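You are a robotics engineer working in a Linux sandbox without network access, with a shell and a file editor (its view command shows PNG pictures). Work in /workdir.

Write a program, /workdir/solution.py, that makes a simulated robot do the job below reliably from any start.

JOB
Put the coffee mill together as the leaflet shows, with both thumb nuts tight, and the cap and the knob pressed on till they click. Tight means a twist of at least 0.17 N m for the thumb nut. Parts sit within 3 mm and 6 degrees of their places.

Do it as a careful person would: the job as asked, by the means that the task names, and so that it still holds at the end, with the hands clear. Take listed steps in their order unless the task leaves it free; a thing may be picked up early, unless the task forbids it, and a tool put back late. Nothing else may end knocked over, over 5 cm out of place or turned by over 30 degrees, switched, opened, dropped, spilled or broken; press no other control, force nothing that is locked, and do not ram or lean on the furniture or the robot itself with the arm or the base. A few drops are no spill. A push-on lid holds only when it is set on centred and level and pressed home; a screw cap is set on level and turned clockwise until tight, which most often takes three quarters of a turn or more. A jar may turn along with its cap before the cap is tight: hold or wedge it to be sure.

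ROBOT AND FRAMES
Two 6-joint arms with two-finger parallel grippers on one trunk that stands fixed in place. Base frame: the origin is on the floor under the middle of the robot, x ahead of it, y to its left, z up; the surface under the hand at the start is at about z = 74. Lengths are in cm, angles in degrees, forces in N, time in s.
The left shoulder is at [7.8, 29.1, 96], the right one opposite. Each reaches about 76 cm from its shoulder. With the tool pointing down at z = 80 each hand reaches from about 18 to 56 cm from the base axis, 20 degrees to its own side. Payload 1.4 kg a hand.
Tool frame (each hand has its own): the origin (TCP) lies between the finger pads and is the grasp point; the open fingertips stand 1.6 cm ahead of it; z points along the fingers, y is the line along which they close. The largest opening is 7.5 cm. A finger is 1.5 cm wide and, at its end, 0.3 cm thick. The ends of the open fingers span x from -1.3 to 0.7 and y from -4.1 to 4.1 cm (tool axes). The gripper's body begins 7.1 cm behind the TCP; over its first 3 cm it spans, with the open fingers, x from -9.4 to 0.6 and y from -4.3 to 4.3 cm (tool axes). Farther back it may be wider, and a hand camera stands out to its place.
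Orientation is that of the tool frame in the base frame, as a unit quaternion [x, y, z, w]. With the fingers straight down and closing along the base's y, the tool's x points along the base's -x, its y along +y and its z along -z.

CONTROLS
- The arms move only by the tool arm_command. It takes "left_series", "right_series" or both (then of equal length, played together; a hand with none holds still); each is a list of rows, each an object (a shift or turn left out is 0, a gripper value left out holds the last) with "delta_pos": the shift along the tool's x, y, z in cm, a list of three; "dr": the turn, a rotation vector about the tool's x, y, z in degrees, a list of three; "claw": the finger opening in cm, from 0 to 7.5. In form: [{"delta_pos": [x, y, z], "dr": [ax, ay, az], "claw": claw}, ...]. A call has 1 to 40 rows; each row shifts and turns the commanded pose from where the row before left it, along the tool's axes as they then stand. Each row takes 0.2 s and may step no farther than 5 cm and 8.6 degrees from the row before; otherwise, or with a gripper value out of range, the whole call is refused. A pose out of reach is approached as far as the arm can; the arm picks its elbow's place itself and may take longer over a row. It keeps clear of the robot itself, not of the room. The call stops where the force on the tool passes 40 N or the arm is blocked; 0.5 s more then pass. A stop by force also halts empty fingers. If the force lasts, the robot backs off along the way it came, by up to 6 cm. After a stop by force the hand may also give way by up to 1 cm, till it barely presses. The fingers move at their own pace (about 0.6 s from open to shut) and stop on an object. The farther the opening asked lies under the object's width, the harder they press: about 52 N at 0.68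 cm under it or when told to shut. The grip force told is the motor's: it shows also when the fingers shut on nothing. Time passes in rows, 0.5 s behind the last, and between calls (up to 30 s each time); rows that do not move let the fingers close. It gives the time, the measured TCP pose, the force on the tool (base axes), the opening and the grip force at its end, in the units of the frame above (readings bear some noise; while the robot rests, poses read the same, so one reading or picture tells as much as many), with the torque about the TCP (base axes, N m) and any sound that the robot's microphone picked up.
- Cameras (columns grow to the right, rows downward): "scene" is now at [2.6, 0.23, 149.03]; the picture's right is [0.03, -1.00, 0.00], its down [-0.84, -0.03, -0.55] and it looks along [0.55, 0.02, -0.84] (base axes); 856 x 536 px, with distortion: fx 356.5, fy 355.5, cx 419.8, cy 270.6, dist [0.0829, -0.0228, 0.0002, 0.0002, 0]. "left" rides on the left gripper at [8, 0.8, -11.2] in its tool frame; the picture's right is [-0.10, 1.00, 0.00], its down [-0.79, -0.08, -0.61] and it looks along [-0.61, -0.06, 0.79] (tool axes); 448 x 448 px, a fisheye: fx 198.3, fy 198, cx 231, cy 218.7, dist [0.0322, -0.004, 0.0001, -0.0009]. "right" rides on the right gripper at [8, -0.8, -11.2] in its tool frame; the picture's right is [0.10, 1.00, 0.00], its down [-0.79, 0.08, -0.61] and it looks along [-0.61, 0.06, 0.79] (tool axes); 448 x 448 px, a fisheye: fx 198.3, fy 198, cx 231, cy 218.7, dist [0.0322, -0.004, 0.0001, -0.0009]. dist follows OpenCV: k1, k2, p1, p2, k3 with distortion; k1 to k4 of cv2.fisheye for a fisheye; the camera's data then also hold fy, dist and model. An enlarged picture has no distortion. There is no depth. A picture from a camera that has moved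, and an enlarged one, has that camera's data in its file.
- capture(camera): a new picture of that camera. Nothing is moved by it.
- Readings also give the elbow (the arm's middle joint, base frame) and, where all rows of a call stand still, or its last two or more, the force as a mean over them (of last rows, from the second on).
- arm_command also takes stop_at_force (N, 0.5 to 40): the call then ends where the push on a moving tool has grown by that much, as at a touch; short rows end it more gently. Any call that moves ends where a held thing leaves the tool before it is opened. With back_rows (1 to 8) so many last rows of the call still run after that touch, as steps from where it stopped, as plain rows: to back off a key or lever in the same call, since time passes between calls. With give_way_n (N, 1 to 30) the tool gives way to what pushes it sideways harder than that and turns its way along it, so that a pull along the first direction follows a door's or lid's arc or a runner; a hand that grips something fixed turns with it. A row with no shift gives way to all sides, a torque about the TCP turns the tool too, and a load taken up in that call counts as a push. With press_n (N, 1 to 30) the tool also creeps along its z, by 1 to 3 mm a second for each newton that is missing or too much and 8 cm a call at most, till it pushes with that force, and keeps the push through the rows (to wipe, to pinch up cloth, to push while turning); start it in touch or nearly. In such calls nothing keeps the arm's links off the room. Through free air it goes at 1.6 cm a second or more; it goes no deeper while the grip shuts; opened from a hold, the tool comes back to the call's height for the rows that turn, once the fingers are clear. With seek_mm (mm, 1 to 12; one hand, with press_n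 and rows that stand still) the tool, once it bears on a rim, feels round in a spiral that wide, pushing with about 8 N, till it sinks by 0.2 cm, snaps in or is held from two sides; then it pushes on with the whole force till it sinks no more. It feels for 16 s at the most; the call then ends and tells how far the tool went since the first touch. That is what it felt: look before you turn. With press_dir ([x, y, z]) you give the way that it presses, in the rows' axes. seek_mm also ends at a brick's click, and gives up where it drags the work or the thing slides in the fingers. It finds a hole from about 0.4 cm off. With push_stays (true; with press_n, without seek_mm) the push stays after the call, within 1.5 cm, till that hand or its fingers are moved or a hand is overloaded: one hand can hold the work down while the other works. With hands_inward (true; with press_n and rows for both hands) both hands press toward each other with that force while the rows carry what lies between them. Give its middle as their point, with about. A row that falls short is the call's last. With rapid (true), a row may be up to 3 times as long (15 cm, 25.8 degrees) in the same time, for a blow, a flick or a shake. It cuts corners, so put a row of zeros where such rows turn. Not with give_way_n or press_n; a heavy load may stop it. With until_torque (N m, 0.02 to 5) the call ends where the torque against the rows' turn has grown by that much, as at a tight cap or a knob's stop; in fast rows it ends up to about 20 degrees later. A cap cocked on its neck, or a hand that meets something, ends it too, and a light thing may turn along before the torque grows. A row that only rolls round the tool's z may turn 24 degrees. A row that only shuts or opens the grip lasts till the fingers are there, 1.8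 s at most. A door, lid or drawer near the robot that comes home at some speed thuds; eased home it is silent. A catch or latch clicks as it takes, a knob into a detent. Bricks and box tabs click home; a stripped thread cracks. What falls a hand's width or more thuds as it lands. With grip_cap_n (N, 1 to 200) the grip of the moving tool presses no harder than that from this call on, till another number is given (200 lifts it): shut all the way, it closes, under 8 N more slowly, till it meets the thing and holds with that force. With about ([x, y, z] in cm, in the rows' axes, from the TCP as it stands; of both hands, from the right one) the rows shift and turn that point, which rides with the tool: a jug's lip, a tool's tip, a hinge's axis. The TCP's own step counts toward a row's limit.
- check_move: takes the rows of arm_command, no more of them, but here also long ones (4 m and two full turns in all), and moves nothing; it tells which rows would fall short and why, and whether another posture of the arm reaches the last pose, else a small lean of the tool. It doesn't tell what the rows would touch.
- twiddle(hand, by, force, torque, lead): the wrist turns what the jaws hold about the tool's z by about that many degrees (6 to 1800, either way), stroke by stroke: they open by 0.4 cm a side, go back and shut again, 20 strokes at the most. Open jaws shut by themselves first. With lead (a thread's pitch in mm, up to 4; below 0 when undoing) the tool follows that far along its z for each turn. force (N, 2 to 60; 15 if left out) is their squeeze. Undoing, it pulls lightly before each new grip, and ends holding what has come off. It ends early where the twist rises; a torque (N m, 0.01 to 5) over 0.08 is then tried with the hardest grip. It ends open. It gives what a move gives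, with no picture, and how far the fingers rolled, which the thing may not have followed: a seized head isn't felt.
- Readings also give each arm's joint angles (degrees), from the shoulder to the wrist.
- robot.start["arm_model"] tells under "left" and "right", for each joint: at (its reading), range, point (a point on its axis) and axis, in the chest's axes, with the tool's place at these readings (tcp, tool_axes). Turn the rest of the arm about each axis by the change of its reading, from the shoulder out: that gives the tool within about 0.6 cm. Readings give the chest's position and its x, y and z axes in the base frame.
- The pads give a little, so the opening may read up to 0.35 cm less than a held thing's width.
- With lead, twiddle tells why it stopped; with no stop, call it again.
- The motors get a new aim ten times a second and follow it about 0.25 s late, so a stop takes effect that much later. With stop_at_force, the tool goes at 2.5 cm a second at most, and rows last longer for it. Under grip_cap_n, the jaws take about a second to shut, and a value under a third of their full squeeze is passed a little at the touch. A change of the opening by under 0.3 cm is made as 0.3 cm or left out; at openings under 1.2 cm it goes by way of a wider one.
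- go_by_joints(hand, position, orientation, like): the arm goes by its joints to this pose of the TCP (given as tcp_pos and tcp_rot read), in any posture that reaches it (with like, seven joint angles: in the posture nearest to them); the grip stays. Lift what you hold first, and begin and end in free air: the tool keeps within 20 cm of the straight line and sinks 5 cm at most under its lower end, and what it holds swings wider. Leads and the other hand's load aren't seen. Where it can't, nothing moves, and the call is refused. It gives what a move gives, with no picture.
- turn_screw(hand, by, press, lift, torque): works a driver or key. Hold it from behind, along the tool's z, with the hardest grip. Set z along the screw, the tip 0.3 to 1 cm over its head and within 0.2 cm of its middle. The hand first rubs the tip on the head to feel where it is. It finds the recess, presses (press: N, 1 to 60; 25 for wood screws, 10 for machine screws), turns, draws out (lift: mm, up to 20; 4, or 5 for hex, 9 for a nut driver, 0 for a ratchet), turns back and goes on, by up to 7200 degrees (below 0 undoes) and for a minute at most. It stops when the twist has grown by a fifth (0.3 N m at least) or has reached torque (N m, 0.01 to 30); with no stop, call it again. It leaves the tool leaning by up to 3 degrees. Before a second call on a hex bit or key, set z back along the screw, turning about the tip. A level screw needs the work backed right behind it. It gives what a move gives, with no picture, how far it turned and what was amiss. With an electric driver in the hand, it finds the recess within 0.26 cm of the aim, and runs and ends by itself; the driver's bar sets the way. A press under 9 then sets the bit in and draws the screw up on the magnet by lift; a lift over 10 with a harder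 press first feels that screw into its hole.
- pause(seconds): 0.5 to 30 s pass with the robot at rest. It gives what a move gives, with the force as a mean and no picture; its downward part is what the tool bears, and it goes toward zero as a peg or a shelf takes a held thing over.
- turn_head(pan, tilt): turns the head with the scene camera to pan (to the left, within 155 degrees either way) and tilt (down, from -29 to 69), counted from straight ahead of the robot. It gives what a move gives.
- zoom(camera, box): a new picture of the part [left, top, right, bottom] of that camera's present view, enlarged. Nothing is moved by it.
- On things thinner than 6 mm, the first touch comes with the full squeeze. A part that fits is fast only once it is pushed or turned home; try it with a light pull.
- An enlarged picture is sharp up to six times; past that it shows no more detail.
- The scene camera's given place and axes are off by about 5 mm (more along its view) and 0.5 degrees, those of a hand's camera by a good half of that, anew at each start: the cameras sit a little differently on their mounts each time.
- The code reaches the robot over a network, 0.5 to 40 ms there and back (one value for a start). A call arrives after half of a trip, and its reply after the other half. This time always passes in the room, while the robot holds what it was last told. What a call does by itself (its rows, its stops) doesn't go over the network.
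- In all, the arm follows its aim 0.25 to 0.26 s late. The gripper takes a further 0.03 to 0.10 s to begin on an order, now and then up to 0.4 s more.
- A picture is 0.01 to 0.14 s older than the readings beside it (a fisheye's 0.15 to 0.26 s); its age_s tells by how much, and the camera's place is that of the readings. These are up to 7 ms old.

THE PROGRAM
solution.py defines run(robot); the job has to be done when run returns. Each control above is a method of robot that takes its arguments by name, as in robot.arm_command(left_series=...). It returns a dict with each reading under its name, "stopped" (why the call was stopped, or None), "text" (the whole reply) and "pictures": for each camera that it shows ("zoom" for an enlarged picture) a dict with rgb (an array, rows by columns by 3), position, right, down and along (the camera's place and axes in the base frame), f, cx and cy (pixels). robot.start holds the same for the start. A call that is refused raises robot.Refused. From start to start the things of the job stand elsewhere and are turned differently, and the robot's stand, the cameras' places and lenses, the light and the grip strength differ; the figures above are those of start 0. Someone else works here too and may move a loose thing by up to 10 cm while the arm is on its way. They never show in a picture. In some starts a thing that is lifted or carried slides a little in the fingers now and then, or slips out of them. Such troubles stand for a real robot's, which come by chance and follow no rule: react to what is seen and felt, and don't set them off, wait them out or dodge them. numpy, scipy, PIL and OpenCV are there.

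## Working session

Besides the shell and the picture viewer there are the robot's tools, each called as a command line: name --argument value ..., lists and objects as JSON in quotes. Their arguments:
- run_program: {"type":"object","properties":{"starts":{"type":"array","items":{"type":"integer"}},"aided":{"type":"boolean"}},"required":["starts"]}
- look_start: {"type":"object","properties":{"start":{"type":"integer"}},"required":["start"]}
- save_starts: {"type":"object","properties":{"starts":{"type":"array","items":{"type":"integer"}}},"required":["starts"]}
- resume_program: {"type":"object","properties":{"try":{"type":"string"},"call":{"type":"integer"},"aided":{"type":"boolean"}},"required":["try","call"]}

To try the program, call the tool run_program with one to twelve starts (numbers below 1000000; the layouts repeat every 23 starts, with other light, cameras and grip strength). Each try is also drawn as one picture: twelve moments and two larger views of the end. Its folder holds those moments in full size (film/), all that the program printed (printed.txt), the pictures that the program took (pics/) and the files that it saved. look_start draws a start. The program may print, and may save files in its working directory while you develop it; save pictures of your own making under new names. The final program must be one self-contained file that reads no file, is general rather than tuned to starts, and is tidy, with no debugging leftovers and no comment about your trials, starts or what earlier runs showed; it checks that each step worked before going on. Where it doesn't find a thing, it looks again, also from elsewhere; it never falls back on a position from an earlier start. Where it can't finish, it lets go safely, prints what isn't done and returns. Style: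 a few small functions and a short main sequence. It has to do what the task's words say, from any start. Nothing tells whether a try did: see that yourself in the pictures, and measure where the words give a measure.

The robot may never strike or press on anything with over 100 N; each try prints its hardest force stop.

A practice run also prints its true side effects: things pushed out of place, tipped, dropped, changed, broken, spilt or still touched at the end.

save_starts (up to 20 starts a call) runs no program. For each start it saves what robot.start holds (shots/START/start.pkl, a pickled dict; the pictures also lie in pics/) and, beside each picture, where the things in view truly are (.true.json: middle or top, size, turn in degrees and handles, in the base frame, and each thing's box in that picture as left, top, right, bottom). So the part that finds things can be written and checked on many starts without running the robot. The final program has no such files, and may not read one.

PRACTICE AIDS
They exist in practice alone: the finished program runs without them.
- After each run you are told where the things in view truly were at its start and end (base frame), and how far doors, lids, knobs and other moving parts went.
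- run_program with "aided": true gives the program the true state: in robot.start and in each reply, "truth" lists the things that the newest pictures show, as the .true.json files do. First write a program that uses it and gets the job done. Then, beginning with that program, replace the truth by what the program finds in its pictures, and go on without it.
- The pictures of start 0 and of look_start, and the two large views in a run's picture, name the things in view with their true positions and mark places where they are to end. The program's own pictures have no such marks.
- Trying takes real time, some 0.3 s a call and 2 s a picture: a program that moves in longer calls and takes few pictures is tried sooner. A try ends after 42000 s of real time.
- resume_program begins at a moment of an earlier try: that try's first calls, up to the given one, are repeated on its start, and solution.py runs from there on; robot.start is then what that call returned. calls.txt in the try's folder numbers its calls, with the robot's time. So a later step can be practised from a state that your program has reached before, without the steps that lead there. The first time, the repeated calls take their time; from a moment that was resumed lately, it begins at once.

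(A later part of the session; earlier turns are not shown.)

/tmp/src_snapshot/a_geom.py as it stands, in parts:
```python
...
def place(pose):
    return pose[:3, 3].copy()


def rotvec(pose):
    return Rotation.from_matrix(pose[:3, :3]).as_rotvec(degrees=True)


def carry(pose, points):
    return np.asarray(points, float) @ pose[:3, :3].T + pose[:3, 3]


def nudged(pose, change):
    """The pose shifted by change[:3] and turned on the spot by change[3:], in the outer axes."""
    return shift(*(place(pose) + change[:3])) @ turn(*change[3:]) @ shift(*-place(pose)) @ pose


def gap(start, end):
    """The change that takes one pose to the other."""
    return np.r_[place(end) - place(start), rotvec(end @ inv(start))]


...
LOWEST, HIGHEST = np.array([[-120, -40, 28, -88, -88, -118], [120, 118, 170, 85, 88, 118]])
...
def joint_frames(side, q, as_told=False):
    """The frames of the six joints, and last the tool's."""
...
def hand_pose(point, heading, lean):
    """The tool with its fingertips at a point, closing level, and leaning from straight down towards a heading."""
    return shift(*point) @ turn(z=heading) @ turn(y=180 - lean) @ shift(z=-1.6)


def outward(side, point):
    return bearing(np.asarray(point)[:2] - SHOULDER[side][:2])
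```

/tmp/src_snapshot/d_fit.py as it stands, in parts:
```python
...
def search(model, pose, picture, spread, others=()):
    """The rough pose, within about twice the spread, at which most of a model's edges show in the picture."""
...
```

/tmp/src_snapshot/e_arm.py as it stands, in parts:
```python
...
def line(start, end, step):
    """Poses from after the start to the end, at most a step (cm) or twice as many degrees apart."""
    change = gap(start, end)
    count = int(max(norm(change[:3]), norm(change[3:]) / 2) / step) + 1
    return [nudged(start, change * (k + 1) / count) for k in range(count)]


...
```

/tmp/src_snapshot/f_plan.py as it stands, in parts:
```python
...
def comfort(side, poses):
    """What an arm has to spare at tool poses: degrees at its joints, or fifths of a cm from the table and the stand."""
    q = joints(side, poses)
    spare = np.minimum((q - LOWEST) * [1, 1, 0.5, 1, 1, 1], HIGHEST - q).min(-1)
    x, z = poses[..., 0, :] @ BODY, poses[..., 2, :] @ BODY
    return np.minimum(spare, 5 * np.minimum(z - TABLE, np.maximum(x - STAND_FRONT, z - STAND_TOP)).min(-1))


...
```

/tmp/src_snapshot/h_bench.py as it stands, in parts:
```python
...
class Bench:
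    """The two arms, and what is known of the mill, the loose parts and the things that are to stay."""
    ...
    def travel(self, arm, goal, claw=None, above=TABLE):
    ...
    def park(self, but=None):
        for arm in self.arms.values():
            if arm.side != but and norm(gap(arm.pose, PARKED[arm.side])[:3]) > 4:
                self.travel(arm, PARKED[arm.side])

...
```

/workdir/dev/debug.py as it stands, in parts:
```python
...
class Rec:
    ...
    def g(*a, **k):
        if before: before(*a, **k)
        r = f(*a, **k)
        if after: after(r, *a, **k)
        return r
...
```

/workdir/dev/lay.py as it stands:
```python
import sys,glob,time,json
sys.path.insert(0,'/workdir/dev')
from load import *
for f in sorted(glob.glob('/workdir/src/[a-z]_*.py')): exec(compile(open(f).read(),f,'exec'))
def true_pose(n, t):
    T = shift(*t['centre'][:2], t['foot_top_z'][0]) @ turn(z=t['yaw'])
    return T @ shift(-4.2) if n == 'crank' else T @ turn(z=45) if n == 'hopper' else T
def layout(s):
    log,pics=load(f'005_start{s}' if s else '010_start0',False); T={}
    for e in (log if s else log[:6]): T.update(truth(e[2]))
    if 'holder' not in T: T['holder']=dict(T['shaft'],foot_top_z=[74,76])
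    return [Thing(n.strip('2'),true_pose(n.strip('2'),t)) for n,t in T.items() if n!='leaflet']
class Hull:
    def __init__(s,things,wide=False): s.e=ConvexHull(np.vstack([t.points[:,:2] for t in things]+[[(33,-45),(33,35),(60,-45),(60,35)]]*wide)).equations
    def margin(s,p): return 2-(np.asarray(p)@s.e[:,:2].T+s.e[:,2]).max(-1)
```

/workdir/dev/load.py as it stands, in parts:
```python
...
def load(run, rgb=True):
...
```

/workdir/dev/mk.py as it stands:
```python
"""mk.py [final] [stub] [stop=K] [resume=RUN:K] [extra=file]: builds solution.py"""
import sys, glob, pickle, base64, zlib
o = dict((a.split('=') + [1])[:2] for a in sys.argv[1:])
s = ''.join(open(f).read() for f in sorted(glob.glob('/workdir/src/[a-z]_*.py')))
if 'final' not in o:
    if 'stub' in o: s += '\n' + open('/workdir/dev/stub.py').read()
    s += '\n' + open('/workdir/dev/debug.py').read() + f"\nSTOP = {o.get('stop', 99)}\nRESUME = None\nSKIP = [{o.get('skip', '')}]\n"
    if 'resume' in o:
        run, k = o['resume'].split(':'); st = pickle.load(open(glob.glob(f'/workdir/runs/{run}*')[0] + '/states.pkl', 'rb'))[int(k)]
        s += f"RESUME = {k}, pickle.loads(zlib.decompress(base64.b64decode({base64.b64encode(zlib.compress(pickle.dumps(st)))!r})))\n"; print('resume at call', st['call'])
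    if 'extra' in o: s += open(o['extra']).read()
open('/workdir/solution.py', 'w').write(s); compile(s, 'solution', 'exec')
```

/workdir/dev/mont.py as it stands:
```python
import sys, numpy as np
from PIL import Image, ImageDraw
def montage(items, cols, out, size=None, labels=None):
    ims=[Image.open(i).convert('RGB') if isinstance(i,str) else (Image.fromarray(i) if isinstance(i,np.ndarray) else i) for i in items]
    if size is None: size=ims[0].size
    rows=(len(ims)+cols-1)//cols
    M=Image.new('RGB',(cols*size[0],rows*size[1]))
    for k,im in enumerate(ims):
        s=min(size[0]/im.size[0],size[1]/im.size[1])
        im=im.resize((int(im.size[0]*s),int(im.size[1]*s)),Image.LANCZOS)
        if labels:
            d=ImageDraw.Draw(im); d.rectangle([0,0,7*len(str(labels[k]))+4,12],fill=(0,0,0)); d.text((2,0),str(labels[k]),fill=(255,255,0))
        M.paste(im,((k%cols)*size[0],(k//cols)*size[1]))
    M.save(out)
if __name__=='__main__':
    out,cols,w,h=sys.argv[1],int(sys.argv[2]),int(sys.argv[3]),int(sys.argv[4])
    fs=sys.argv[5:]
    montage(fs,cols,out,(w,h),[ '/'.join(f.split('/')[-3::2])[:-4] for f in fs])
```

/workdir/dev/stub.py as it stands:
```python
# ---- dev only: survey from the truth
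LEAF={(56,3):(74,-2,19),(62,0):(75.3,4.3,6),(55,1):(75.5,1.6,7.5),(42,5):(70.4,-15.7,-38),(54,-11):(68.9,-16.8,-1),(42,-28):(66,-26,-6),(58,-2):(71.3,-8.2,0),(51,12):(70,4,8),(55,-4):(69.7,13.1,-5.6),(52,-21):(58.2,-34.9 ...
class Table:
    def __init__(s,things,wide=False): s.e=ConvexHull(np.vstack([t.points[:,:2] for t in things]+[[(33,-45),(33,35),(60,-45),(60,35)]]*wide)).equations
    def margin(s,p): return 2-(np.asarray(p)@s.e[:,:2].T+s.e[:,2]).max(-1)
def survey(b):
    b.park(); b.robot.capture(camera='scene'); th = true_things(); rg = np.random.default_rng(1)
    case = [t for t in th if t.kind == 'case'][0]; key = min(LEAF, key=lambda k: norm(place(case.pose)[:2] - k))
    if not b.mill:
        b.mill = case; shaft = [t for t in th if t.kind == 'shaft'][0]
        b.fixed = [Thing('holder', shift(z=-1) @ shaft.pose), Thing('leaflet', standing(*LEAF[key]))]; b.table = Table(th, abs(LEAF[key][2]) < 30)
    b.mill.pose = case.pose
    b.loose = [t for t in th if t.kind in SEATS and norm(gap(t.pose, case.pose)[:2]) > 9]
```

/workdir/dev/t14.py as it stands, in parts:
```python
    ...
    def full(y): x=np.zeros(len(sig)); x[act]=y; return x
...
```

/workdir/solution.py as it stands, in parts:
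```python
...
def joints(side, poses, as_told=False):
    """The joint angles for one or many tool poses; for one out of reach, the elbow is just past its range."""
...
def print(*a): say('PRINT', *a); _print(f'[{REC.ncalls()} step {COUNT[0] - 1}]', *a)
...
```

```bash
cd /workdir && cat dev/load.py | head -30; cat dev/ed.py; cat dev/dry.sh; cat dev/fake.py
```

```text
import pickle, glob, numpy as np, sys
from PIL import Image
sys.path.insert(0, '/workdir/dev')
from mont import montage
np.set_printoptions(suppress=True, precision=2, linewidth=200)
def load(run, rgb=True):
    d = glob.glob(f'/workdir/runs/{run}')[0]
    log = pickle.load(open(d + '/log.pkl', 'rb'))
    fs = sorted(glob.glob(d + '/pics/*.png'), key=lambda f: int(f.split('/')[-1].split('_')[0]))
    n = sum(len(e[2]['pictures']) for e in log if e[0] != 'start')
    fs = fs[len(fs) - n:]
    pics = []
    for i, (name, kw, r) in enumerate(log):
        if name == 'start': continue
        for c, p in r['pictures'].items():
            p['file'] = fs[p['index']]; p['camera'] = kw.get('camera', c); p['kind'] = name; p['at'] = i; p['truth'] = truth(r)
            if rgb: p['rgb'] = np.array(Image.open(p['file']).convert('RGB'))
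            pics.append(p)
    return log, pics
def truth(r):
    T = {}
    for t in r.get('truth', []):
        n = t['name'].split()[-1].replace('burr', 'ring')
        if n in T: n += '2'
        T[n] = t
    return T
def sub(f,a,b):
    import glob
    f=glob.glob(f'/workdir/src/{f}*.py')[0] if '/' not in f else f
    s=open(f).read(); assert s.count(a)==1,(f,a,s.count(a)); open(f,'w').write(s.replace(a,b))
def redef(f,start,end,new):
    import glob
    f=glob.glob(f'/workdir/src/{f}*.py')[0] if '/' not in f else f
    s=open(f).read(); a=s.index(start); b=s.index(end,a+1) if end else len(s); open(f,'w').write(s[:a]+new+s[b:])
#!/bin/bash
# dry.sh 'layouts' 'seeds' [topple]
cd /workdir/dev; export OMP_NUM_THREADS=1
(timeout 570 python fake.py "list($1)[::2]" "$2" $3 > o1.txt 2>&1 &  timeout 570 python fake.py "list($1)[1::2]" "$2" $3 > o2.txt 2>&1; wait); cat o1.txt o2.txt | sed 's/| sim.*cpu/|/' | sed -E 's/([LR])(sl|sh|ri|ho|nu|li|sp|cr|ca|kn|dr)[a-z]*/\1\2/g' | cut -c1-170
# offline dry run of the whole program on a kinematic robot
from lay import *
import lay, collections
LEAF={0:(74,-2,19),1:(75.3,4.3,6),2:(75.5,1.6,7.5),3:(70.4,-15.7,-38),4:(68.9,-16.8,-1),5:(66,-26,-6),6:(71.3,-8.2,0),7:(70,4,8),8:(69.7,13.1,-5.6),9:(58.2,-34.9,-35),10:(70,20,3),11:(66,-1,5),12:(68,0,0)}
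START=pickle.load(open(glob.glob('/workdir/shots/*/start.pkl')[0],'rb'))
class Fake:
    class Refused(Exception): pass
    def __init__(s):
        s.start=START; s.t=0; s.calls=0; s.pics=0; s.P={}; s.w={}
        for side in SHOULDER:
            P=shift(*START[side+'_tcp_pos']); P[:3,:3]=Rotation.from_quat(START[side+'_tcp_rot']).as_matrix(); s.P[side]=P; s.w[side]=7.5
        s.strokes=0; s.notes=[]
    def go_by_joints(s,**kw): raise s.Refused
    def arm_command(s,**kw):
        side='left' if 'left_series' in kw else 'right'; s.calls+=1
        fr=sys._getframe(); names={}
        while fr: names[fr.f_code.co_name]=fr; fr=fr.f_back
        for r in kw[side+'_series']:
            assert norm(r.get('delta_pos',0))<=5 and norm(r.get('dr',0))<=8.6
            s.P[side]=s.P[side]@shift(*r.get('delta_pos',(0,0,0)))@turn(*r.get('dr',(0,0,0))); s.t+=.2
            q=joints(side,s.P[side])
            if min((q-LOWEST).min(),(HIGHEST-q).min())<-.5: s.notes.append(('limit',q.round().tolist(),list(names)[1:5]))
            if 'claw' in r:
                s.t+=.4; s.w[side]=r['claw']
                if r['claw']==0: s.w[side]=names['pick_up'].f_locals['grip'].width-.15 if 'pick_up' in names else 4.3 if 'press_knob' in names else 2.13
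        s.t+=.5; rep=dict(text='heard: snap',stopped=None)
        if 'screw_down' not in names: s.strokes=0
        else: s.strokes=(10.7-names['screw_down'].f_locals['nut'].pose[2,3])*3600
        for d in SHOULDER: rep.update({d+'_tcp_pos':place(s.P[d]),d+'_tcp_rot':Rotation.from_matrix(s.P[d][:3,:3]).as_quat(),d+'_grip_width':s.w[d],d+'_wrist_torque':[0,0,.4*(s.strokes>2200)]})
        return rep
def see(self,thing,*a): self.robot.pics+=1; return Fit(thing.pose,1,100,np.zeros((6,6)))
lay.STIFFNESS=STIFFNESS*1e3; Arm.see=see; Arm.find_fingers=lambda s:None; Arm.picture=lambda *a:None; lay.face_case=lambda *a:None
def jitter(th,seed,TAB):
    rg=np.random.default_rng(seed); tab=Hull([t for t in th if t.kind!='leaflet'])
    for t in th:
        if t.kind in('leaflet','shaft'): continue
        oth=KDTree(points_of([o for o in th if o.kind!='shaft'],t)[:,:2]); r=3 if t.kind=='case' else 5 if t.kind=='holder' else 9
        for _ in range(60):
            P=standing(*(place(t.pose)[:2]+rg.normal(0,r,2)),rg.uniform(0,360)); pts=carry(P,SURFACE[t.kind])[:,:2]
            if tab.margin(pts).min()>0 and TAB.margin(pts).min()>1 and oth.query(pts)[0].min()>3.5: t.pose=P; break
    [t for t in th if t.kind=='shaft'][0].pose=shift(z=1)@[t for t in th if t.kind=='holder'][0].pose
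def dry(s,seed=0,verbose=True):
    TB=pickle.load(open('/workdir/dev/tables.pkl','rb'))[s]; th=layout(s)+[Thing('leaflet',TB[1])]; tab=Table.__new__(Table); tab.sides=TB[0]; R=Fake(); log=[]
    if seed: jitter(th,seed*100+s,tab)
    def survey(b):
        b.park()
        if b.mill:
            if sys._getframe(1).f_code.co_name=='draw_closer':
                t=b.doubted[-1]; t.pose=shift(*carry(turn(z=outward(nearer(place(t.pose)),place(t.pose))),(-7,0,0)))@t.pose; log.append('DRAW')
            return
        b.mill=[t for t in th if t.kind=='case'][0]; b.fixed=[t for t in th if t.kind in('holder','leaflet')]; b.loose=[t for t in th if t.kind in SEATS]; b.table=tab; R.b=b
    lay.survey=survey; pu,pd,ps=pick_up,put_down,plan_slide
    def pu2(b,a,t,g,*x): log.append(a.side[0].upper()+t.kind+('*' if g.dislike>=25 else '')); pu(b,a,t,g,*x)
    def pd2(b,a,sp): log[-1]+='>'; pd(b,a,sp)
    def ps2(*a): r=ps(*a); log.append(r[0][0].upper()+'slide'); return r
    lay.pick_up,lay.put_down,lay.plan_slide=pu2,pd2,ps2; t=time.time()
    lay.print=lambda *a: log.append('!!'+' '.join(map(str,a))[:70])
    f0=fit; rg=np.random.default_rng(s+100*seed); done=set()
    def f2(b,kind,*a):
        if len(sys.argv)>3 and kind in LYING and kind not in done and (kind!='nut' or a):
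            done.add(kind); t=[t for t in b.loose if t.kind==kind][0]; oth=KDTree(b.points(t)[:,:2])
            while 1:
                P=standing(*(place(t.pose)[:2]+rg.uniform()*gap(t.pose,b.mill.pose)[:2]+rg.normal(0,4,2)),rg.uniform(0,360))@LYING[kind]; pts=carry(P,SURFACE[kind])[:,:2]
                if tab.margin(pts).min()>0 and oth.query(pts)[0].min()>1.5: t.pose=P; break
            log.append(f'({P[0,3]:.0f},{P[1,3]:.0f},{bearing(P[:,2]):.0f})')
            try: return f0(b,kind,*a)
            except Trouble as e:
                log.append('FAIL '+str(e)[:22]); b.loose=[x for x in b.loose if x is not t]; b.mill.parts.append(seated(kind)); [x.hold(None) for x in b.arms.values()]
        f0(b,kind,*a)
    S0=STEPS; lay.STEPS=[(n,f2 if f is f0 else f,*a) for n,f,*a in S0 if len(sys.argv)<4 or f is not tighten]
    run(R); lay.STEPS=S0; m=R.b.mill.pose
    lay.pick_up,lay.put_down,lay.plan_slide=pu,pd,ps
    print(s,seed,place(m)[:2].round(),round(yaw(m)),' '.join(log),f'| sim {R.t:.0f} calls {R.calls} pics {R.pics} cpu {time.time()-t:.0f}',R.notes[:1],flush=True)
    return R
if __name__=='__main__':
    for seed in eval(sys.argv[2]):
        for s in eval(sys.argv[1]): dry(s,seed)
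```

```bash
cd /workdir && cat src/c_parts.py; sed -n 1,60p src/b_shapes.py
```

```text
# ---------------------------------------------------------------- the parts, each standing on z = 0

DECK = 9.7
STUD = [(0, DECK), (0.285, DECK), (0.285, 11.36), (0.22, 11.5), (0, 11.5)]
MODEL = {
    "case": box((-6.6, 6.6), (-6.6, 6.6), (8.57, DECK)) + box((-6.77, 6.77), (-6.77, 6.77), (0.4, 1.13))
    + box((-5.8, 5.8), (-5.8, 5.8), (5.28, 8.57)) + box((-5.8, -2.9), (-5.8, 5.8), (1.13, 5.28))
    + box((2.9, 5.8), (-5.8, 5.8), (1.13, 5.28)) + box((-5.7, 5.7), (4.2, 5.8), (1.13, 5.28))
    + box((-2.5, 2.5), (-5.81, -5.5), (6.07, 7.67)) + turned([(2.35, DECK), (0, DECK + 0.01)])
    + turned(STUD, [2], 5, 5) + turned(STUD, [2], -5, -5),
    "holder": box((-3, 3), (-3, 3), (0, 2)),
    "shaft": turned([(0, 0), (0.3, 0), (0.3, 1), (0.8, 1), (0.8, 2.6), (1.3, 2.6), (1.3, 3.05), (0.55, 5.13),
                     (0.445, 5.13), (0.445, 11.2), (0, 11.2)], [6]) + box((-0.29, 0.29), (-0.29, 0.29), (11.2, 12.45))
    + turned([(0, 12.45), (0.245, 12.45), (0.245, 13.3), (0.16, 13.4), (0, 13.4)], [2]),
    "ring": turned([(1.635, 0), (1.92, 0), (2.016, 0.12), (2.016, 2.8), (1.635, 2.8), (1.2, 1.4)], [0, 1, 5]),
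    "hopper": turned([(1.6, 0), (2.5, 0), (2.5, 1.25), (3.593, 2.99), (3.593, 4.6), (3.287, 4.6), (3.287, 2.99),
                      (1.6, 1.25)], [0, 2, 3, 6, 7])
    + turned([(0.484, 3), (0.947, 3), (0.947, 4), (0.484, 4)], [0, 1])
    + box((2.3, 8.167), (-1.09, 1.09), (0, 0.36)) + turned([(0.378, 0.36), (0, 0.37)], x=7.08)
    + box((-8.167, -2.3), (-1.09, 1.09), (0, 0.36)) + turned([(0.378, 0.36), (0, 0.37)], x=-7.08),
    "nut": turned([(0.326, 0), (0.73, 0), (0.73, 0.41), (1.209, 0.41), (1.209, 1.39), (0.326, 1.39)], [0]),
    "lid": turned([(0.505, 0), (2.9, 0), (2.9, 0.28), (3.504, 0.28), (3.504, 0.706), (1.198, 0.706), (1.198, 1.71),
                   (0.505, 1.71)], [0]),
    "spacer": turned([(0.479, 0), (0.896, 0), (0.896, 1.02), (0.479, 1.02)], [0]),
    "crank": box((-0.887, 0.887), (-0.887, 0.887), (0, 1.136)) + box((-0.344, 0.344), (-0.344, 0.344), (0.8, 1.138))
    + box((0.7, 7.4), (-0.576, 0.576), (0.04, 0.713))
    + turned([(0, 0), (1.087, 0), (1.087, 0.88), (0.29, 0.88), (0.29, 1.98), (0.21, 2.08), (0, 2.08)], [4], x=8.21),
    "cap": turned([(0, 0), (0.785, 0), (0.785, 1.096), (0.71, 1.452), (0.333, 1.772), (0, 1.772)], [3, 4]),
    "knob": turned([(0, 0), (0.775, 0), (0.993, 0.873), (1.446, 1.955), (1.446, 2.829), (0.897, 3.436), (0, 3.436)], [2, 3]),
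    "drawer": box((-2.745, 2.745), (-3.9, 6.06), (0, 3.6)) + box((-2.415, 2.415), (-3.34, 5.73), (3.3, 3.602))
    + box((-3.145, 3.145), (-4.28, -3.67), (0.06, 4.29)) + posed(tube(0, 0.87, 5.2, 6.06), shift(z=2.08) @ turn(x=90)),
    "leaflet": posed(box((0, 0.1), (-21, 21), (0, 29.7)), turn(y=33)),
}
SURFACE = {kind: surface(model, 1.5 if kind == "leaflet" else 0.6) for kind, model in MODEL.items()}
LYING = {kind: shift(z=-carry(turn(y=angle), corners(MODEL[kind]))[:, 2].min()) @ turn(y=angle)
         for kind, angle in {"shaft": 96, "ring": 90, "nut": 90, "spacer": 90, "cap": 90, "knob": 71}.items()}


@dataclass(eq=False)
class Thing:
    """A part at a pose, with the parts that are mounted on it; their poses are in its frame."""
    kind: str
    pose: np.ndarray
    parts: list = field(default_factory=list)

    @property
    def model(self):
        return MODEL[self.kind] + [shape for part in self.parts for shape in part.shapes]

    @property
    def shapes(self):
        return posed(self.model, self.pose)

    @property
    def points(self):
        return carry(self.pose, np.vstack([SURFACE[self.kind], *(part.points for part in self.parts)]))

    def part(self, kind):
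        return [part for part in self.parts if part.kind == kind][-1]


def lying(thing):
    return tilt(thing.pose) > 45


def points_of(things, *left_out):
    return np.vstack([np.zeros((0, 3))] + [thing.points for thing in things if thing not in left_out])


FINGER = [(1.6, -0.557, 0.626, 0, 0.291), (-1.014, -2.636, 0.624, 0.048, 0.739), (-6, -7.5, 0.696, 0.401, 2.744)]
PALM = box((-9.4, 0.6), (-4.3, 4.3), (-10.1, -6.5))
GRIPPER = (box((-9.4, 0.7), (-4.5, 4.5), (-10.1, -6.2)) + box((-8.4, -0.4), (-4, 4), (-22, -10.1))
           + box((0, 10.3), (-2.2, 2.2), (-13.7, -10)))
FOREARM_SHAPE, WRIST_SHAPE = box((-4, 4), (-4, 4), (0, FOREARM + 3)), box((-4, 4), (-4, 4), (0, WRIST_LINK + 3))


def fingers(width):
    """The fingers in the tool's frame, from their cross-sections: z, x from, x to, y from, y to."""
    return [(Block([(x, side * (width / 2 + y), cut[0]) for cut in cuts for x in cut[1:3] for y in cut[3:]]), np.eye(4))
            for side in (1, -1) for cuts in zip(FINGER, FINGER[1:])]


# ---------------------------------------------------------------- shapes; a model is a list of (shape, pose)


def spaced(start, end, step):
    count = int(norm(end - start) / step + 0.613)
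    return start + np.outer((np.arange(count) + 0.5) / max(count, 1), end - start)


class Turned:
    """A solid of revolution about z. Its (radius, z) corners run from the bottom inside, out, up and back in."""

    def __init__(self, corners, soft=()):
        self.start = np.array(corners, float) + np.outer(np.arange(len(corners)), [0, 1e-4])
        self.end = np.roll(self.start, -1, axis=0)
        self.normal = (self.end - self.start) @ [[0, -1], [1, 0]]
        self.sharp = ~np.isin(np.arange(len(corners)), soft)
        angles = np.linspace(0, 2 * np.pi, 12, endpoint=False)
        self.corners = np.array([(r * np.cos(a), r * np.sin(a), z) for r, z in corners for a in angles])
        self.pieces = [self.corners[12 * k:12 * k + 24] for k in np.flatnonzero(self.normal[:, 0] > 0.02)]

    def edges(self, eye, step):
        """Rows of point and direction along the creases and the outline that face the eye."""
        found, away, side = [], norm(eye[:2]), np.arctan2(eye[1], eye[0])
        for k, (r, z) in enumerate(self.start):
            angles = np.linspace(0, 2 * np.pi, int(2 * np.pi * r / step), endpoint=False)
            cos, sin, one = np.cos(angles + side), np.sin(angles + side), np.ones(len(angles))
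            before, after = self.normal[[k - 1, k]] @ [away * np.cos(angles) - r, (eye[2] - z) * one] > 0
            found.append(np.c_[r * cos, r * sin, z * one, -sin, cos, 0 * one][(before != after) | after & self.sharp[k]])
            graze = (r - (eye[2] - z) * self.normal[k, 1] / self.normal[k, 0]) / away
            if abs(graze) < 1 and self.normal[k, 0] > 0.01:
                for angle in side + np.arccos(graze), side - np.arccos(graze):
                    lift = np.array([[np.cos(angle), np.sin(angle), 0], [0, 0, 1]])
                    points = spaced(self.start[k] @ lift, self.end[k] @ lift, step)
                    found.append(np.c_[points, 0 * points + (self.end[k] - self.start[k]) @ lift])
        return np.vstack(found)

    def surface(self, step):
        profile = np.vstack([self.start, *(spaced(a, b, step) for a, b in zip(self.start, self.end))])
        return np.array([(r * np.cos(a), r * np.sin(a), z) for r, z in profile
                         for a in np.arange(0, 2 * np.pi, step / (r + 0.2))])

    def hides(self, points, rays):
        """Whether each ray, from its point on, passes through the surface."""
        (r0, z0), (r1, z1) = self.start.T[:, :, None], self.end.T[:, :, None]
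        slope = (r1 - r0) / (z1 - z0)
        radius, growth = r0 + slope * (points[:, 2] - z0), slope * rays[:, 2]
        a = (rays[:, :2]**2).sum(1) - growth**2
        b = (rays[:, :2] * points[:, :2]).sum(1) - radius * growth
        square = b**2 - a * ((points[:, :2]**2).sum(1) - radius**2)
        way = (-b + np.multiply.outer([-1, 1], np.sqrt(np.abs(square)))) / a
        z = points[:, 2] + way * rays[:, 2]
        return ((square > 0) & (way > 0) & ((z - z0) * (z - z1) <= 0)).any((0, 1))


class Block:
    """A convex solid, given by its corners."""

    def __init__(self, corners):
        self.corners = np.array(corners, float)
        hull, self.pieces = ConvexHull(self.corners), [self.corners]
```

```bash
cd /workdir && grep -n -B12 -A8 "check_move" runs/023*/solution.py | cut -c1-220 | head -50; cd dev; cat > t24.py <<'E'
from lay import *
P=pickle.load(open(glob.glob('/workdir/runs/023*/probe.pkl')[0],'rb'))
import collections
print(collections.Counter(re.sub(r'[-\d.]+','N',t)[:200] for T,t in P).most_common(8))
Q=np.array([joints('right',T,True) for T,t in P]); print(Q.min(0),Q.max(0))
E
python t24.py
```

```text
697-    import base64
698-    st = pickle.loads(base64.b64decode(blob)); robot.truth = st['truth']; BASE[0] = st.get('call', 48)
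699-    robot.start['pictures'] = {c: dict(p, rgb=np.zeros(p['rgb'], np.uint8)) for c, p in st['lens'].items()}
700-    arms = [Arm(robot, s) for s in ('left', 'right')]
701-    for a in arms: a.offsets, a.doubt, a.aim, a.mount = st['arms'][a.side]
702-    return arms, st
703-def main(robot):
704-    rng = np.random.default_rng(0); L, R = Arm(robot, 'left'), Arm(robot, 'right'); park(L); swing(R, hand_pose([48, -25, 95], 0, 25)); out = []
705-    while len(out) < 700:
706-        p = [rng.uniform(18, 50), rng.uniform(-35, 25), rng.uniform(76, 105)]; flat = rng.random() < .2
707-        T = hand_pose(p, outward('right', p) + rng.uniform(-110, 110), 90 if flat else rng.uniform(0, 55)) @ turn(z=90 * flat * rng.choice([-1, 1]))
708-        if leeway('right', T) < 0: continue
709:        s = inv(R.aim) @ T; r = robot.check_move(right_series=[{'delta_pos': place(s).tolist(), 'dr': rotvec(s).tolist()}])
710-        out.append((T, r['text']))
711-    pickle.dump(out, open('probe.pkl', 'wb'))
[('every row is in reach', 626), ("right hand would fall short: row N (row N: the arm would meet the robot's body; short by N cm and N degrees; no clear posture reaches the last pose from here; it does with the tool turned by [N, N, N]", 43), ("right hand would fall short: row N (row N: the arm would meet the robot's body; short by N cm and N degrees; no clear posture reaches the last pose from here)", 17), ('right hand would fall short: row N (row N: joint N at its end (N is at the shoulder); short by N cm and N degrees; no clear posture reaches the last pose from here)', 6), ('right hand would fall short: row N (row N: joint N at its end (N is at the shoulder); short by N cm and N degrees; another posture of the arm reaches the last pose)', 4), ('right hand would fall short: row N (row N: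 joint N at its end (N is at the shoulder); short by N cm and N degrees; no clear posture reaches the last pose from here; it does with the tool turned by [N,', 2), ('right hand would fall short: row N (row N: the arm would meet the other arm; short by N cm and N degrees; no clear posture reaches the last pose from here; it does with the tool turned by [N, N, N] de', 1), ('right hand would fall short: row N (row N: joint N, N at its end (N is at the shoulder); short by N cm and N degrees; another posture of the arm reaches the last pose)', 1)]
[-116.19  -64.93   15.1   -87.89  -85.94 -114.96] [ 98.46 108.14 174.98  87.71  85.66 117.92]
```

```bash
cd /workdir/dev
cat > t24.py <<'E'
from lay import *
P=pickle.load(open(glob.glob('/workdir/runs/023*/probe.pkl')[0],'rb'))
rows=[]
for T,t in P:
    q=joints('right',T,True); c=comfort('right',T); el=place(joint_frames('right',q)[2]); wr=place(joint_frames('right',q)[3])
    if c>0 and ('body' in t or q[0]>62): rows.append((q[0],'BODY' if 'body' in t else 'ok' if 'every' in t else 'other',q.round(),round(c,1),el.round(),wr.round(),place(T).round()))
for r in sorted(rows,key=lambda r:r[0]): print(*r[1:])
E
python t24.py | sed 's/\.00//g; s/\. / /g' | cut -c1-140
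```

```text
BODY [-11 -38 140  55   1   2.] 2.4 [ -8 -27 117.] [ 17 -32 117.] [ 22 -33  94.]
BODY [  4 -13 154  38  -0  -0.] 12.6 [  2 -30 122.] [ 22 -29 106.] [ 18 -29  82.]
BODY [ 22 -19 162  17 -38 -59.] 5.3 [ -0 -32 121.] [ 18 -25 105.] [ 21 -16  83.]
BODY [  33   15  147   25  -38 -101.] 7.9 [ 14 -25 121.] [ 24 -18 100.] [ 19 -13  77.]
BODY [  33    9  142   43  -37 -114.] 4.5 [ 11 -27 122.] [ 25 -17 103.] [ 18 -14  81.]
BODY [ 45  10 164 -37 -21 -21.] 0.9 [ 11 -25 122.] [ 17 -19  98.] [23 -7 78.]
BODY [ 52 -15 151  34  16  60.] 15.6 [  3 -34 122.] [ 16 -17 108.] [ 18 -16  83.]
BODY [ 53  14 130  22 -30 -62.] 14.8 [ 11 -23 122.] [ 22  -8 106.] [21 -2 82.]
BODY [ 57  26 117  37  -3 -94.] 4.1 [ 13 -19 120.] [ 24  -2 104.] [27 -4 80.]
BODY [ 57  16 130  28  -7 -46.] 7.8 [ 11 -22 121.] [ 21  -6 104.] [22 -7 80.]
ok [62 52 80 17  9 15.] 18.4 [ 17 -10 112.] [ 27  10 100.] [33 17 78.]
ok [62 32 76 73  9 98.] 12.1 [ 14 -16 118.] [ 25   7 116.] [24  7 92.]
ok [62 37 69 62 39 72.] 20.5 [ 14 -14 117.] [ 26   8 116.] [34  8 93.]
ok [ 62  64  31  72 -26 -62.] 1.6 [ 18  -7 108.] [ 29  15 111.] [28 20 88.]
ok [ 63  42  67  69  -4 -60.] 15.8 [ 15 -13 116.] [ 26  10 114.] [28  8 89.]
ok [ 63  -8 106  56  36  51.] 28.5 [  5 -31 122.] [ 17  -9 125.] [ 26  -6 103.]
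ok [ 63  19  96  61  -5 -54.] 23.8 [ 11 -20 121.] [ 22   2 116.] [23 -0 92.]
ok [63 34 90  4 20 15.] 23.5 [ 14 -15 118.] [ 24   6 109.] [36 18 91.]
ok [ 63  66  31  68  -4 -15.] 1.3 [ 18  -7 107.] [ 29  16 110.] [30 18 86.]
ok [ 63  42  82  36 -42 -62.] 23.1 [ 15 -12 115.] [ 25   9 107.] [21 17 85.]
ok [ 63  56 103 -69  20 -90.] 18.8 [ 17  -9 111.] [23  4 90.] [42 19 90.]
ok [ 64  10 111  54   1  13.] 31.1 [  9 -24 122.] [ 20  -3 114.] [18 -4 90.]
ok [ 64  46  54  79  -0 -31.] 5.7 [ 15 -11 114.] [ 26  11 116.] [27  7 92.]
ok [64 56 59 62  1 25.] 15.7 [ 17  -8 111.] [ 27  14 105.] [25 12 81.]
BODY [ 64  17 121  37 -13 -69.] 11.5 [ 10 -21 121.] [ 19  -3 107.] [20 -2 82.]
ok [64 68 29 68  9 29.] 0.3 [ 18  -6 106.] [ 28  16 109.] [30 19 85.]
ok [ 64  17 140 -67  39 -90.] 20.7 [ 10 -21 121.] [ 17  -8 101.] [ 37   2 101.]
ok [ 64 -29 137  80  41 103.] 4.8 [  1 -40 119.] [ 12 -17 117.] [ 18 -22  95.]
ok [64 57 49 75 20 92.] 9.7 [ 16  -8 110.] [ 27  14 110.] [29 14 85.]
ok [64 38 50 61  2  4.] 11.1 [ 14 -13 117.] [ 24   9 123.] [ 28  16 100.]
ok [64 16 82 64 18 43.] 20.8 [ 10 -22 121.] [ 21   1 124.] [ 25   4 100.]
ok [ 65  20  91  74  27 101.] 10.8 [ 11 -20 121.] [ 21   2 118.] [24 -0 93.]
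ok [ 65  66  99 -75  65  90.] 13.3 [ 17  -6 107.] [22  5 85.] [42 16 85.]
ok [ 65   1 102  33  28  26.] 37.0 [  7 -28 122.] [ 18  -5 123.] [ 29   4 103.]
ok [ 65  50 104 -64  77 -90.] 11.5 [ 15 -10 113.] [22  5 94.] [41  4 94.]
ok [ 65  16  87  70  -2 -18.] 14.7 [ 10 -21 121.] [ 21   1 122.] [21 -0 97.]
ok [ 65  58  62  55  -9 -59.] 15.0 [ 16  -8 110.] [ 26  14 103.] [27 14 79.]
ok [ 65   5 122  30  -3  -7.] 37.5 [  8 -26 122.] [ 17  -5 112.] [19 -0 88.]
BODY [ 65  66 112 -88  11 -90.] 0.1 [ 17  -6 107.] [20 -0 83.] [36 18 83.]
ok [66 35 79 37 23 34.] 25.3 [ 13 -14 118.] [ 23   8 113.] [30 15 91.]
ok [66 21 98 19 15 16.] 34.8 [ 11 -19 121.] [ 21   3 114.] [29 13 94.]
ok [ 66  23  70  74 -15 -47.] 11.2 [ 11 -19 120.] [ 21   4 125.] [ 21   7 101.]
ok [ 66 -17 121  79  48  93.] 6.4 [  4 -35 121.] [ 14 -12 121.] [ 22 -17  99.]
ok [ 66  47  89  13  -8 -13.] 20.6 [ 15 -11 114.] [ 23   9 101.] [25 17 78.]
ok [66 52 44 41  9 10.] 8.1 [ 15  -9 112.] [ 25  14 116.] [32 25 95.]
ok [66 11 88 64  3 11.] 20.5 [  9 -23 122.] [ 19  -0 124.] [ 20   2 100.]
ok [ 67  51  46  61 -44 -59.] 8.8 [ 15  -9 113.] [ 25  14 116.] [19 23 95.]
ok [ 67 -16 113  56  21  34.] 23.5 [  4 -35 121.] [ 14 -12 124.] [ 20  -6 102.]
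ok [ 67  -1 121  81  47 117.] 0.6 [  7 -29 122.] [ 16  -6 116.] [ 23 -15  95.]
ok [67 63 39 76  2 50.] 5.5 [ 16  -6 108.] [ 26  17 108.] [22 16 84.]
ok [ 67  33  91  58  15 101.] 16.9 [ 12 -15 118.] [ 21   7 109.] [21  6 85.]
ok [ 67  43  37  78 -19 -40.] 4.5 [ 14 -11 115.] [ 23  10 125.] [ 22  16 102.]
ok [68 48 60 72 40 91.] 12.6 [ 14 -10 114.] [ 24  13 112.] [31 10 89.]
ok [ 68  40 128 -78 -10 -90.] 9.8 [ 13 -12 116.] [17 -2 93.] [28 20 93.]
ok [68  1 91 72 38 65.] 12.9 [  7 -28 122.] [ 16  -5 128.] [ 25  -3 105.]
ok [68 38 79 21  7  8.] 21.8 [ 13 -13 117.] [ 22  10 111.] [28 21 90.]
ok [ 68  91  42 -43  83 -90.] 4.8 [17 -4 96.] [25 17 84.] [43 15 84.]
ok [ 68   9 107  14  23  18.] 39.3 [  8 -24 122.] [ 18  -2 117.] [28 11 99.]
BODY [ 68   7 133  23  18  46.] 10.3 [  8 -25 122.] [ 16  -6 107.] [19 -3 83.]
ok [68 29 84 65 10 78.] 19.9 [ 11 -16 119.] [ 21   7 115.] [20  7 91.]
ok [68 26 87 65 -0 -1.] 20.4 [ 11 -18 120.] [ 20   6 116.] [19  3 92.]
ok [ 69  31  69  50 -22 -32.] 20.4 [ 12 -16 119.] [ 21   8 121.] [20 18 98.]
ok [ 69  31  51  83  -6 -21.] 1.6 [ 12 -15 119.] [ 20   6 128.] [ 21   8 103.]
ok [69 59 51 41 33 45.] 10.7 [ 15  -7 110.] [ 24  16 107.] [33 22 85.]
ok [ 69  18 111   8 -20 -20.] 18.7 [ 10 -20 121.] [ 18   1 110.] [18 15 90.]
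ok [69 34 87 21 28 32.] 16.4 [ 12 -14 118.] [ 20   8 110.] [30 17 90.]
ok [69 14 85 53 16 29.] 28.6 [  9 -22 122.] [ 18   2 124.] [ 23   8 100.]
ok [ 69  33 119 -62  13  90.] 26.2 [ 12 -15 118.] [18  1 99.] [26 24 99.]
ok [ 70  23  82  60  -8 -28.] 25.0 [ 10 -19 120.] [ 19   5 120.] [20  8 96.]
ok [ 70   7 116  76  44 115.] 2.7 [  8 -25 122.] [ 16  -3 114.] [ 23 -11  92.]
ok [ 70  48 101 -58  66 -90.] 22.1 [ 13 -10 114.] [20  7 96.] [39 11 96.]
ok [ 70  28  60  73 -21 -45.] 12.4 [ 11 -17 119.] [ 19   6 126.] [ 18  12 103.]
ok [70 33 70 56 12 29.] 21.1 [ 12 -15 118.] [ 20   9 118.] [23 13 94.]
ok [ 70  40  73  49 -15 -40.] 22.7 [ 13 -12 116.] [ 21  11 112.] [21 16 88.]
ok [ 70  29 146 -85  37 -90.] 3.1 [ 11 -16 119.] [14 -9 95.] [33  4 95.]
ok [ 70 -21 115  55  26  36.] 19.4 [  4 -37 121.] [ 12 -13 125.] [ 20  -7 103.]
ok [ 70  36 125 -71  -2 -90.] 17.3 [ 12 -13 117.] [17 -0 96.] [28 21 96.]
ok [ 70   3 103  58  17  45.] 27.3 [  7 -27 122.] [ 16  -3 121.] [19 -0 97.]
ok [ 71  28 102  51  -7 -94.] 23.6 [ 11 -17 119.] [ 18   5 108.] [21  4 84.]
BODY [ 71  19 109  49  -6 -62.] 31.1 [  9 -20 121.] [ 17   2 111.] [19  0 86.]
ok [ 71  18 100  60  34  86.] 25.5 [  9 -20 121.] [ 17   3 115.] [23  1 91.]
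ok [71 26 89 40 10 22.] 30.4 [ 10 -17 120.] [ 18   6 115.] [22 12 91.]
ok [71 16 82 43 20 24.] 27.2 [  9 -21 121.] [ 17   2 124.] [ 25  12 103.]
ok [71 38 49 82 11 44.] 2.5 [ 12 -13 117.] [ 20  10 124.] [ 20  11 100.]
ok [ 71  56  41  77  -1 -12.] 6.5 [ 14  -7 111.] [ 22  16 114.] [22 15 90.]
ok [72 31 96 19 -0 -1.] 13.8 [ 11 -15 119.] [ 18   7 109.] [21 16 86.]
ok [ 72  40  49  67  -5 -11.] 10.6 [ 12 -12 116.] [ 20  11 123.] [21 17 99.]
ok [73 28 89 51 52 75.] 23.4 [ 10 -16 119.] [ 18   7 114.] [29  7 93.]
ok [73 59 47 74  8 86.] 9.3 [ 13  -6 110.] [ 21  18 109.] [19 18 84.]
other [  73   33   91   60  -10 -108.] 9.7 [ 11 -14 118.] [ 18   8 110.] [19  8 85.]
ok [ 73  54  71 -35  74 -90.] 14.3 [ 13  -8 111.] [ 20  15 102.] [ 39  17 102.]
BODY [ 73  38  90  59  18 112.] 6.2 [ 11 -12 117.] [ 18   9 106.] [19  8 82.]
ok [ 74  34 104 -48  86  90.] 2.3 [ 11 -14 118.] [ 16   6 104.] [ 35  14 104.]
BODY [ 75  48  71  62  -7 -96.] 21.0 [ 12  -9 114.] [ 18  14 107.] [21 14 83.]
ok [75 42 67 60 51 76.] 19.3 [ 11 -11 116.] [ 18  13 114.] [29 13 93.]
ok [75 40 53 71  2  5.] 12.3 [ 11 -12 116.] [ 17  12 121.] [18 15 97.]
ok [ 75  51  53  83  19 111.] 2.0 [ 12  -8 113.] [ 18  16 113.] [19 14 88.]
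ok [75 29 91 48 19 55.] 31.3 [ 10 -16 119.] [ 16   8 112.] [18 10 88.]
BODY [ 77  51  64  64  -1 -40.] 17.5 [ 11  -8 113.] [ 16  16 107.] [18 13 83.]
ok [ 78  33  88  59  -1 -94.] 24.5 [  9 -14 118.] [ 14   9 111.] [18  9 87.]
ok [80 39 77 54 52 78.] 9.9 [  9 -12 116.] [ 13  13 111.] [24 13 90.]
other [81 50 43 81 37 79.] 4.3 [ 10  -8 113.] [ 14  16 118.] [20 17 94.]
ok [82 35 78 27 23 25.] 24.9 [  8 -13 118.] [ 12  12 114.] [18 23 93.]
ok [ 83  42  96 -48  42 -90.] 28.0 [  8 -11 116.] [ 11  10 102.] [ 28  25 102.]
ok [ 83  -0 165 -75  38 -90.] 5.1 [  6 -28 122.] [  8 -16 100.] [ 24   0 100.]
ok [ 84 -21 125  68  52  79.] 17.3 [  5 -37 121.] [  8 -12 121.] [ 18 -11 100.]
```

```bash
cd /workdir; cat > tmp/probe2.py <<'E'

def _run(robot):
    b = Bench(robot); b.park(); rng = np.random.default_rng(1); R = b.arms['right']; out = []
    for home, n, gen in ((hand_pose([42, -15, 95], 10, 25), 2200, 0), (hand_pose([40, 12, 92], 50, 35), 900, 1)):
        b.travel(R, home, claw=4)
        k = 0
        while k < n:
            p = [rng.uniform(12, 32), rng.uniform(-55, 22), rng.uniform(74.5, 100)] if not gen else [rng.uniform(8, 32), rng.uniform(12, 40), rng.uniform(74.5, 100)]
            T = hand_pose(p, outward('right', p) + rng.uniform(-120, 120), rng.uniform(-20, 60))
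            q = joints('right', T)
            if min((q - LOWEST).min(), (HIGHEST - q).min()) < 0: continue
            s = inv(R.aim) @ T; r = robot.robot.check_move(right_series=[{'delta_pos': place(s).tolist(), 'dr': rotvec(s).tolist()}])
            out.append((R.aim, T, r['text'])); k += 1
    pickle.dump(out, open('probe.pkl', 'wb'))
E
python dev/mk.py extra=tmp/probe2.py
```

```text
(no output)
```

run_program --starts '[0]' --aided true

```text
start 0: the program ran to its end; ended at 59 s after 3104 calls; force stops 0; side effects: none; picture: runs/032_start0/film.png
truly, at the start (base frame, cm): coffee mill case middle [55.6, 2.8, 79.7], turned -83.0 degrees; burr shaft middle [58.6, -10.3, 81.7], turned -109.0 degrees; ring burr middle [43.5, -20.0, 75.4], turned -13.0 degrees; bean hopper middle [51.5, 20.0, 76.3], turned 2.0 degrees; hopper lid middle [42.6, 33.9, 74.8], turned -73.0 degrees; steel spacer middle [38.2, -31.6, 74.5], turned -56.0 degrees; mill crank middle [47.5, -32.6, 75.0], turned -61.0 degrees; grounds drawer middle [37.8, 13.1, 76.2], turned 178.0 degrees; thumb nut middle [62.9, 32.6, 74.7], turned 46.0 degrees; thumb nut middle [38.9, 24.4, 74.7], turned -173.0 degrees; shaft cap middle [51.3, -23.8, 74.9], turned -151.0 degrees; crank knob middle [50.6, -17.6, 75.7], turned -29.0 degrees; shaft holder middle [58.6, -10.3, 75.0], turned -109.0 degrees
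truly, at the end (base frame, cm): coffee mill case middle [55.6, 2.8, 79.7], turned -83.0 degrees; burr shaft middle [58.6, -10.3, 81.7], turned -109.0 degrees; ring burr middle [43.5, -20.0, 75.4], turned -13.0 degrees; bean hopper middle [51.5, 20.0, 76.3], turned 2.0 degrees; hopper lid middle [42.6, 33.9, 74.8], turned -73.0 degrees; steel spacer middle [38.2, -31.6, 74.5], turned -56.0 degrees; mill crank middle [47.5, -32.6, 75.0], turned -61.0 degrees; grounds drawer middle [37.8, 13.1, 76.2], turned 178.0 degrees; thumb nut middle [62.9, 32.6, 74.7], turned 46.0 degrees; thumb nut middle [38.9, 24.4, 74.7], turned -173.0 degrees; shaft cap middle [51.3, -23.8, 74.9], turned -151.0 degrees; crank knob middle [50.6, -17.6, 75.7], turned -29.0 degrees; shaft holder middle [58.6, -10.3, 75.0], turned -109.0 degrees
real 214 cpu 6 pics 0 feels 0
```

```bash
cd /workdir/dev; cat > t25.py <<'E'
from lay import *
import collections
P=pickle.load(open(glob.glob('/workdir/runs/032*/probe.pkl')[0],'rb'))
print(collections.Counter(re.sub(r'[-\d.]+','N',t)[36:90] for H,T,t in P).most_common(8))
B=[];OK=[]
for H,T,t in P:
    if 'body' in t:
        d=float(re.search(r'short by ([\d.]+) cm',t)[1]); g=gap(H,T); B.append(nudged(H,g*(1-d/norm(g[:3]))))
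    elif 'every' in t: OK.append(T)
B=np.array(B);OK=np.array(OK); pickle.dump((B,OK),open('/workdir/tmp/bound.pkl','wb'))
print(len(B),len(OK))
im=np.full((700,1400,3),255,np.uint8)
for T in B:
    x,y,z=carry(T,(0,0,1.6)); c=tuple(int(v) for v in cv2.applyColorMap(np.uint8([[np.clip((z-74)*9,0,255)]]),cv2.COLORMAP_JET)[0,0])
    cv2.circle(im,(int(400-y*7),int(650-x*14)),3,c,-1)
    c=tuple(int(v) for v in cv2.applyColorMap(np.uint8([[np.clip((y+55)*2.7,0,255)]]),cv2.COLORMAP_JET)[0,0])
    cv2.circle(im,(int(800+x*14),int(650-(z-70)*18)),3,c,-1)
for v in range(0,41,10):
    cv2.line(im,(0,650-v*14),(800,650-v*14),(200,200,200)); cv2.putText(im,f'x{v}',(0,650-v*14),0,.5,0); cv2.putText(im,f'x{v}',(800+v*14,690),0,.5,0); cv2.putText(im,f'z{70+v}',(810,650-v*18),0,.5,0)
for v in range(-50,51,10): cv2.putText(im,f'{v}',(400-v*7,690),0,.5,0)
cv2.imwrite('/workdir/tmp/b.png',im)
E
python t25.py
```

```text
[('', 2156), ("row N: the arm would meet the robot's body; short by N", 779), ('row N: the arm would meet the other arm; short by N cm', 158), ('row N: joint N at its end (N is at the shoulder); shor', 7)]
779 2156
```

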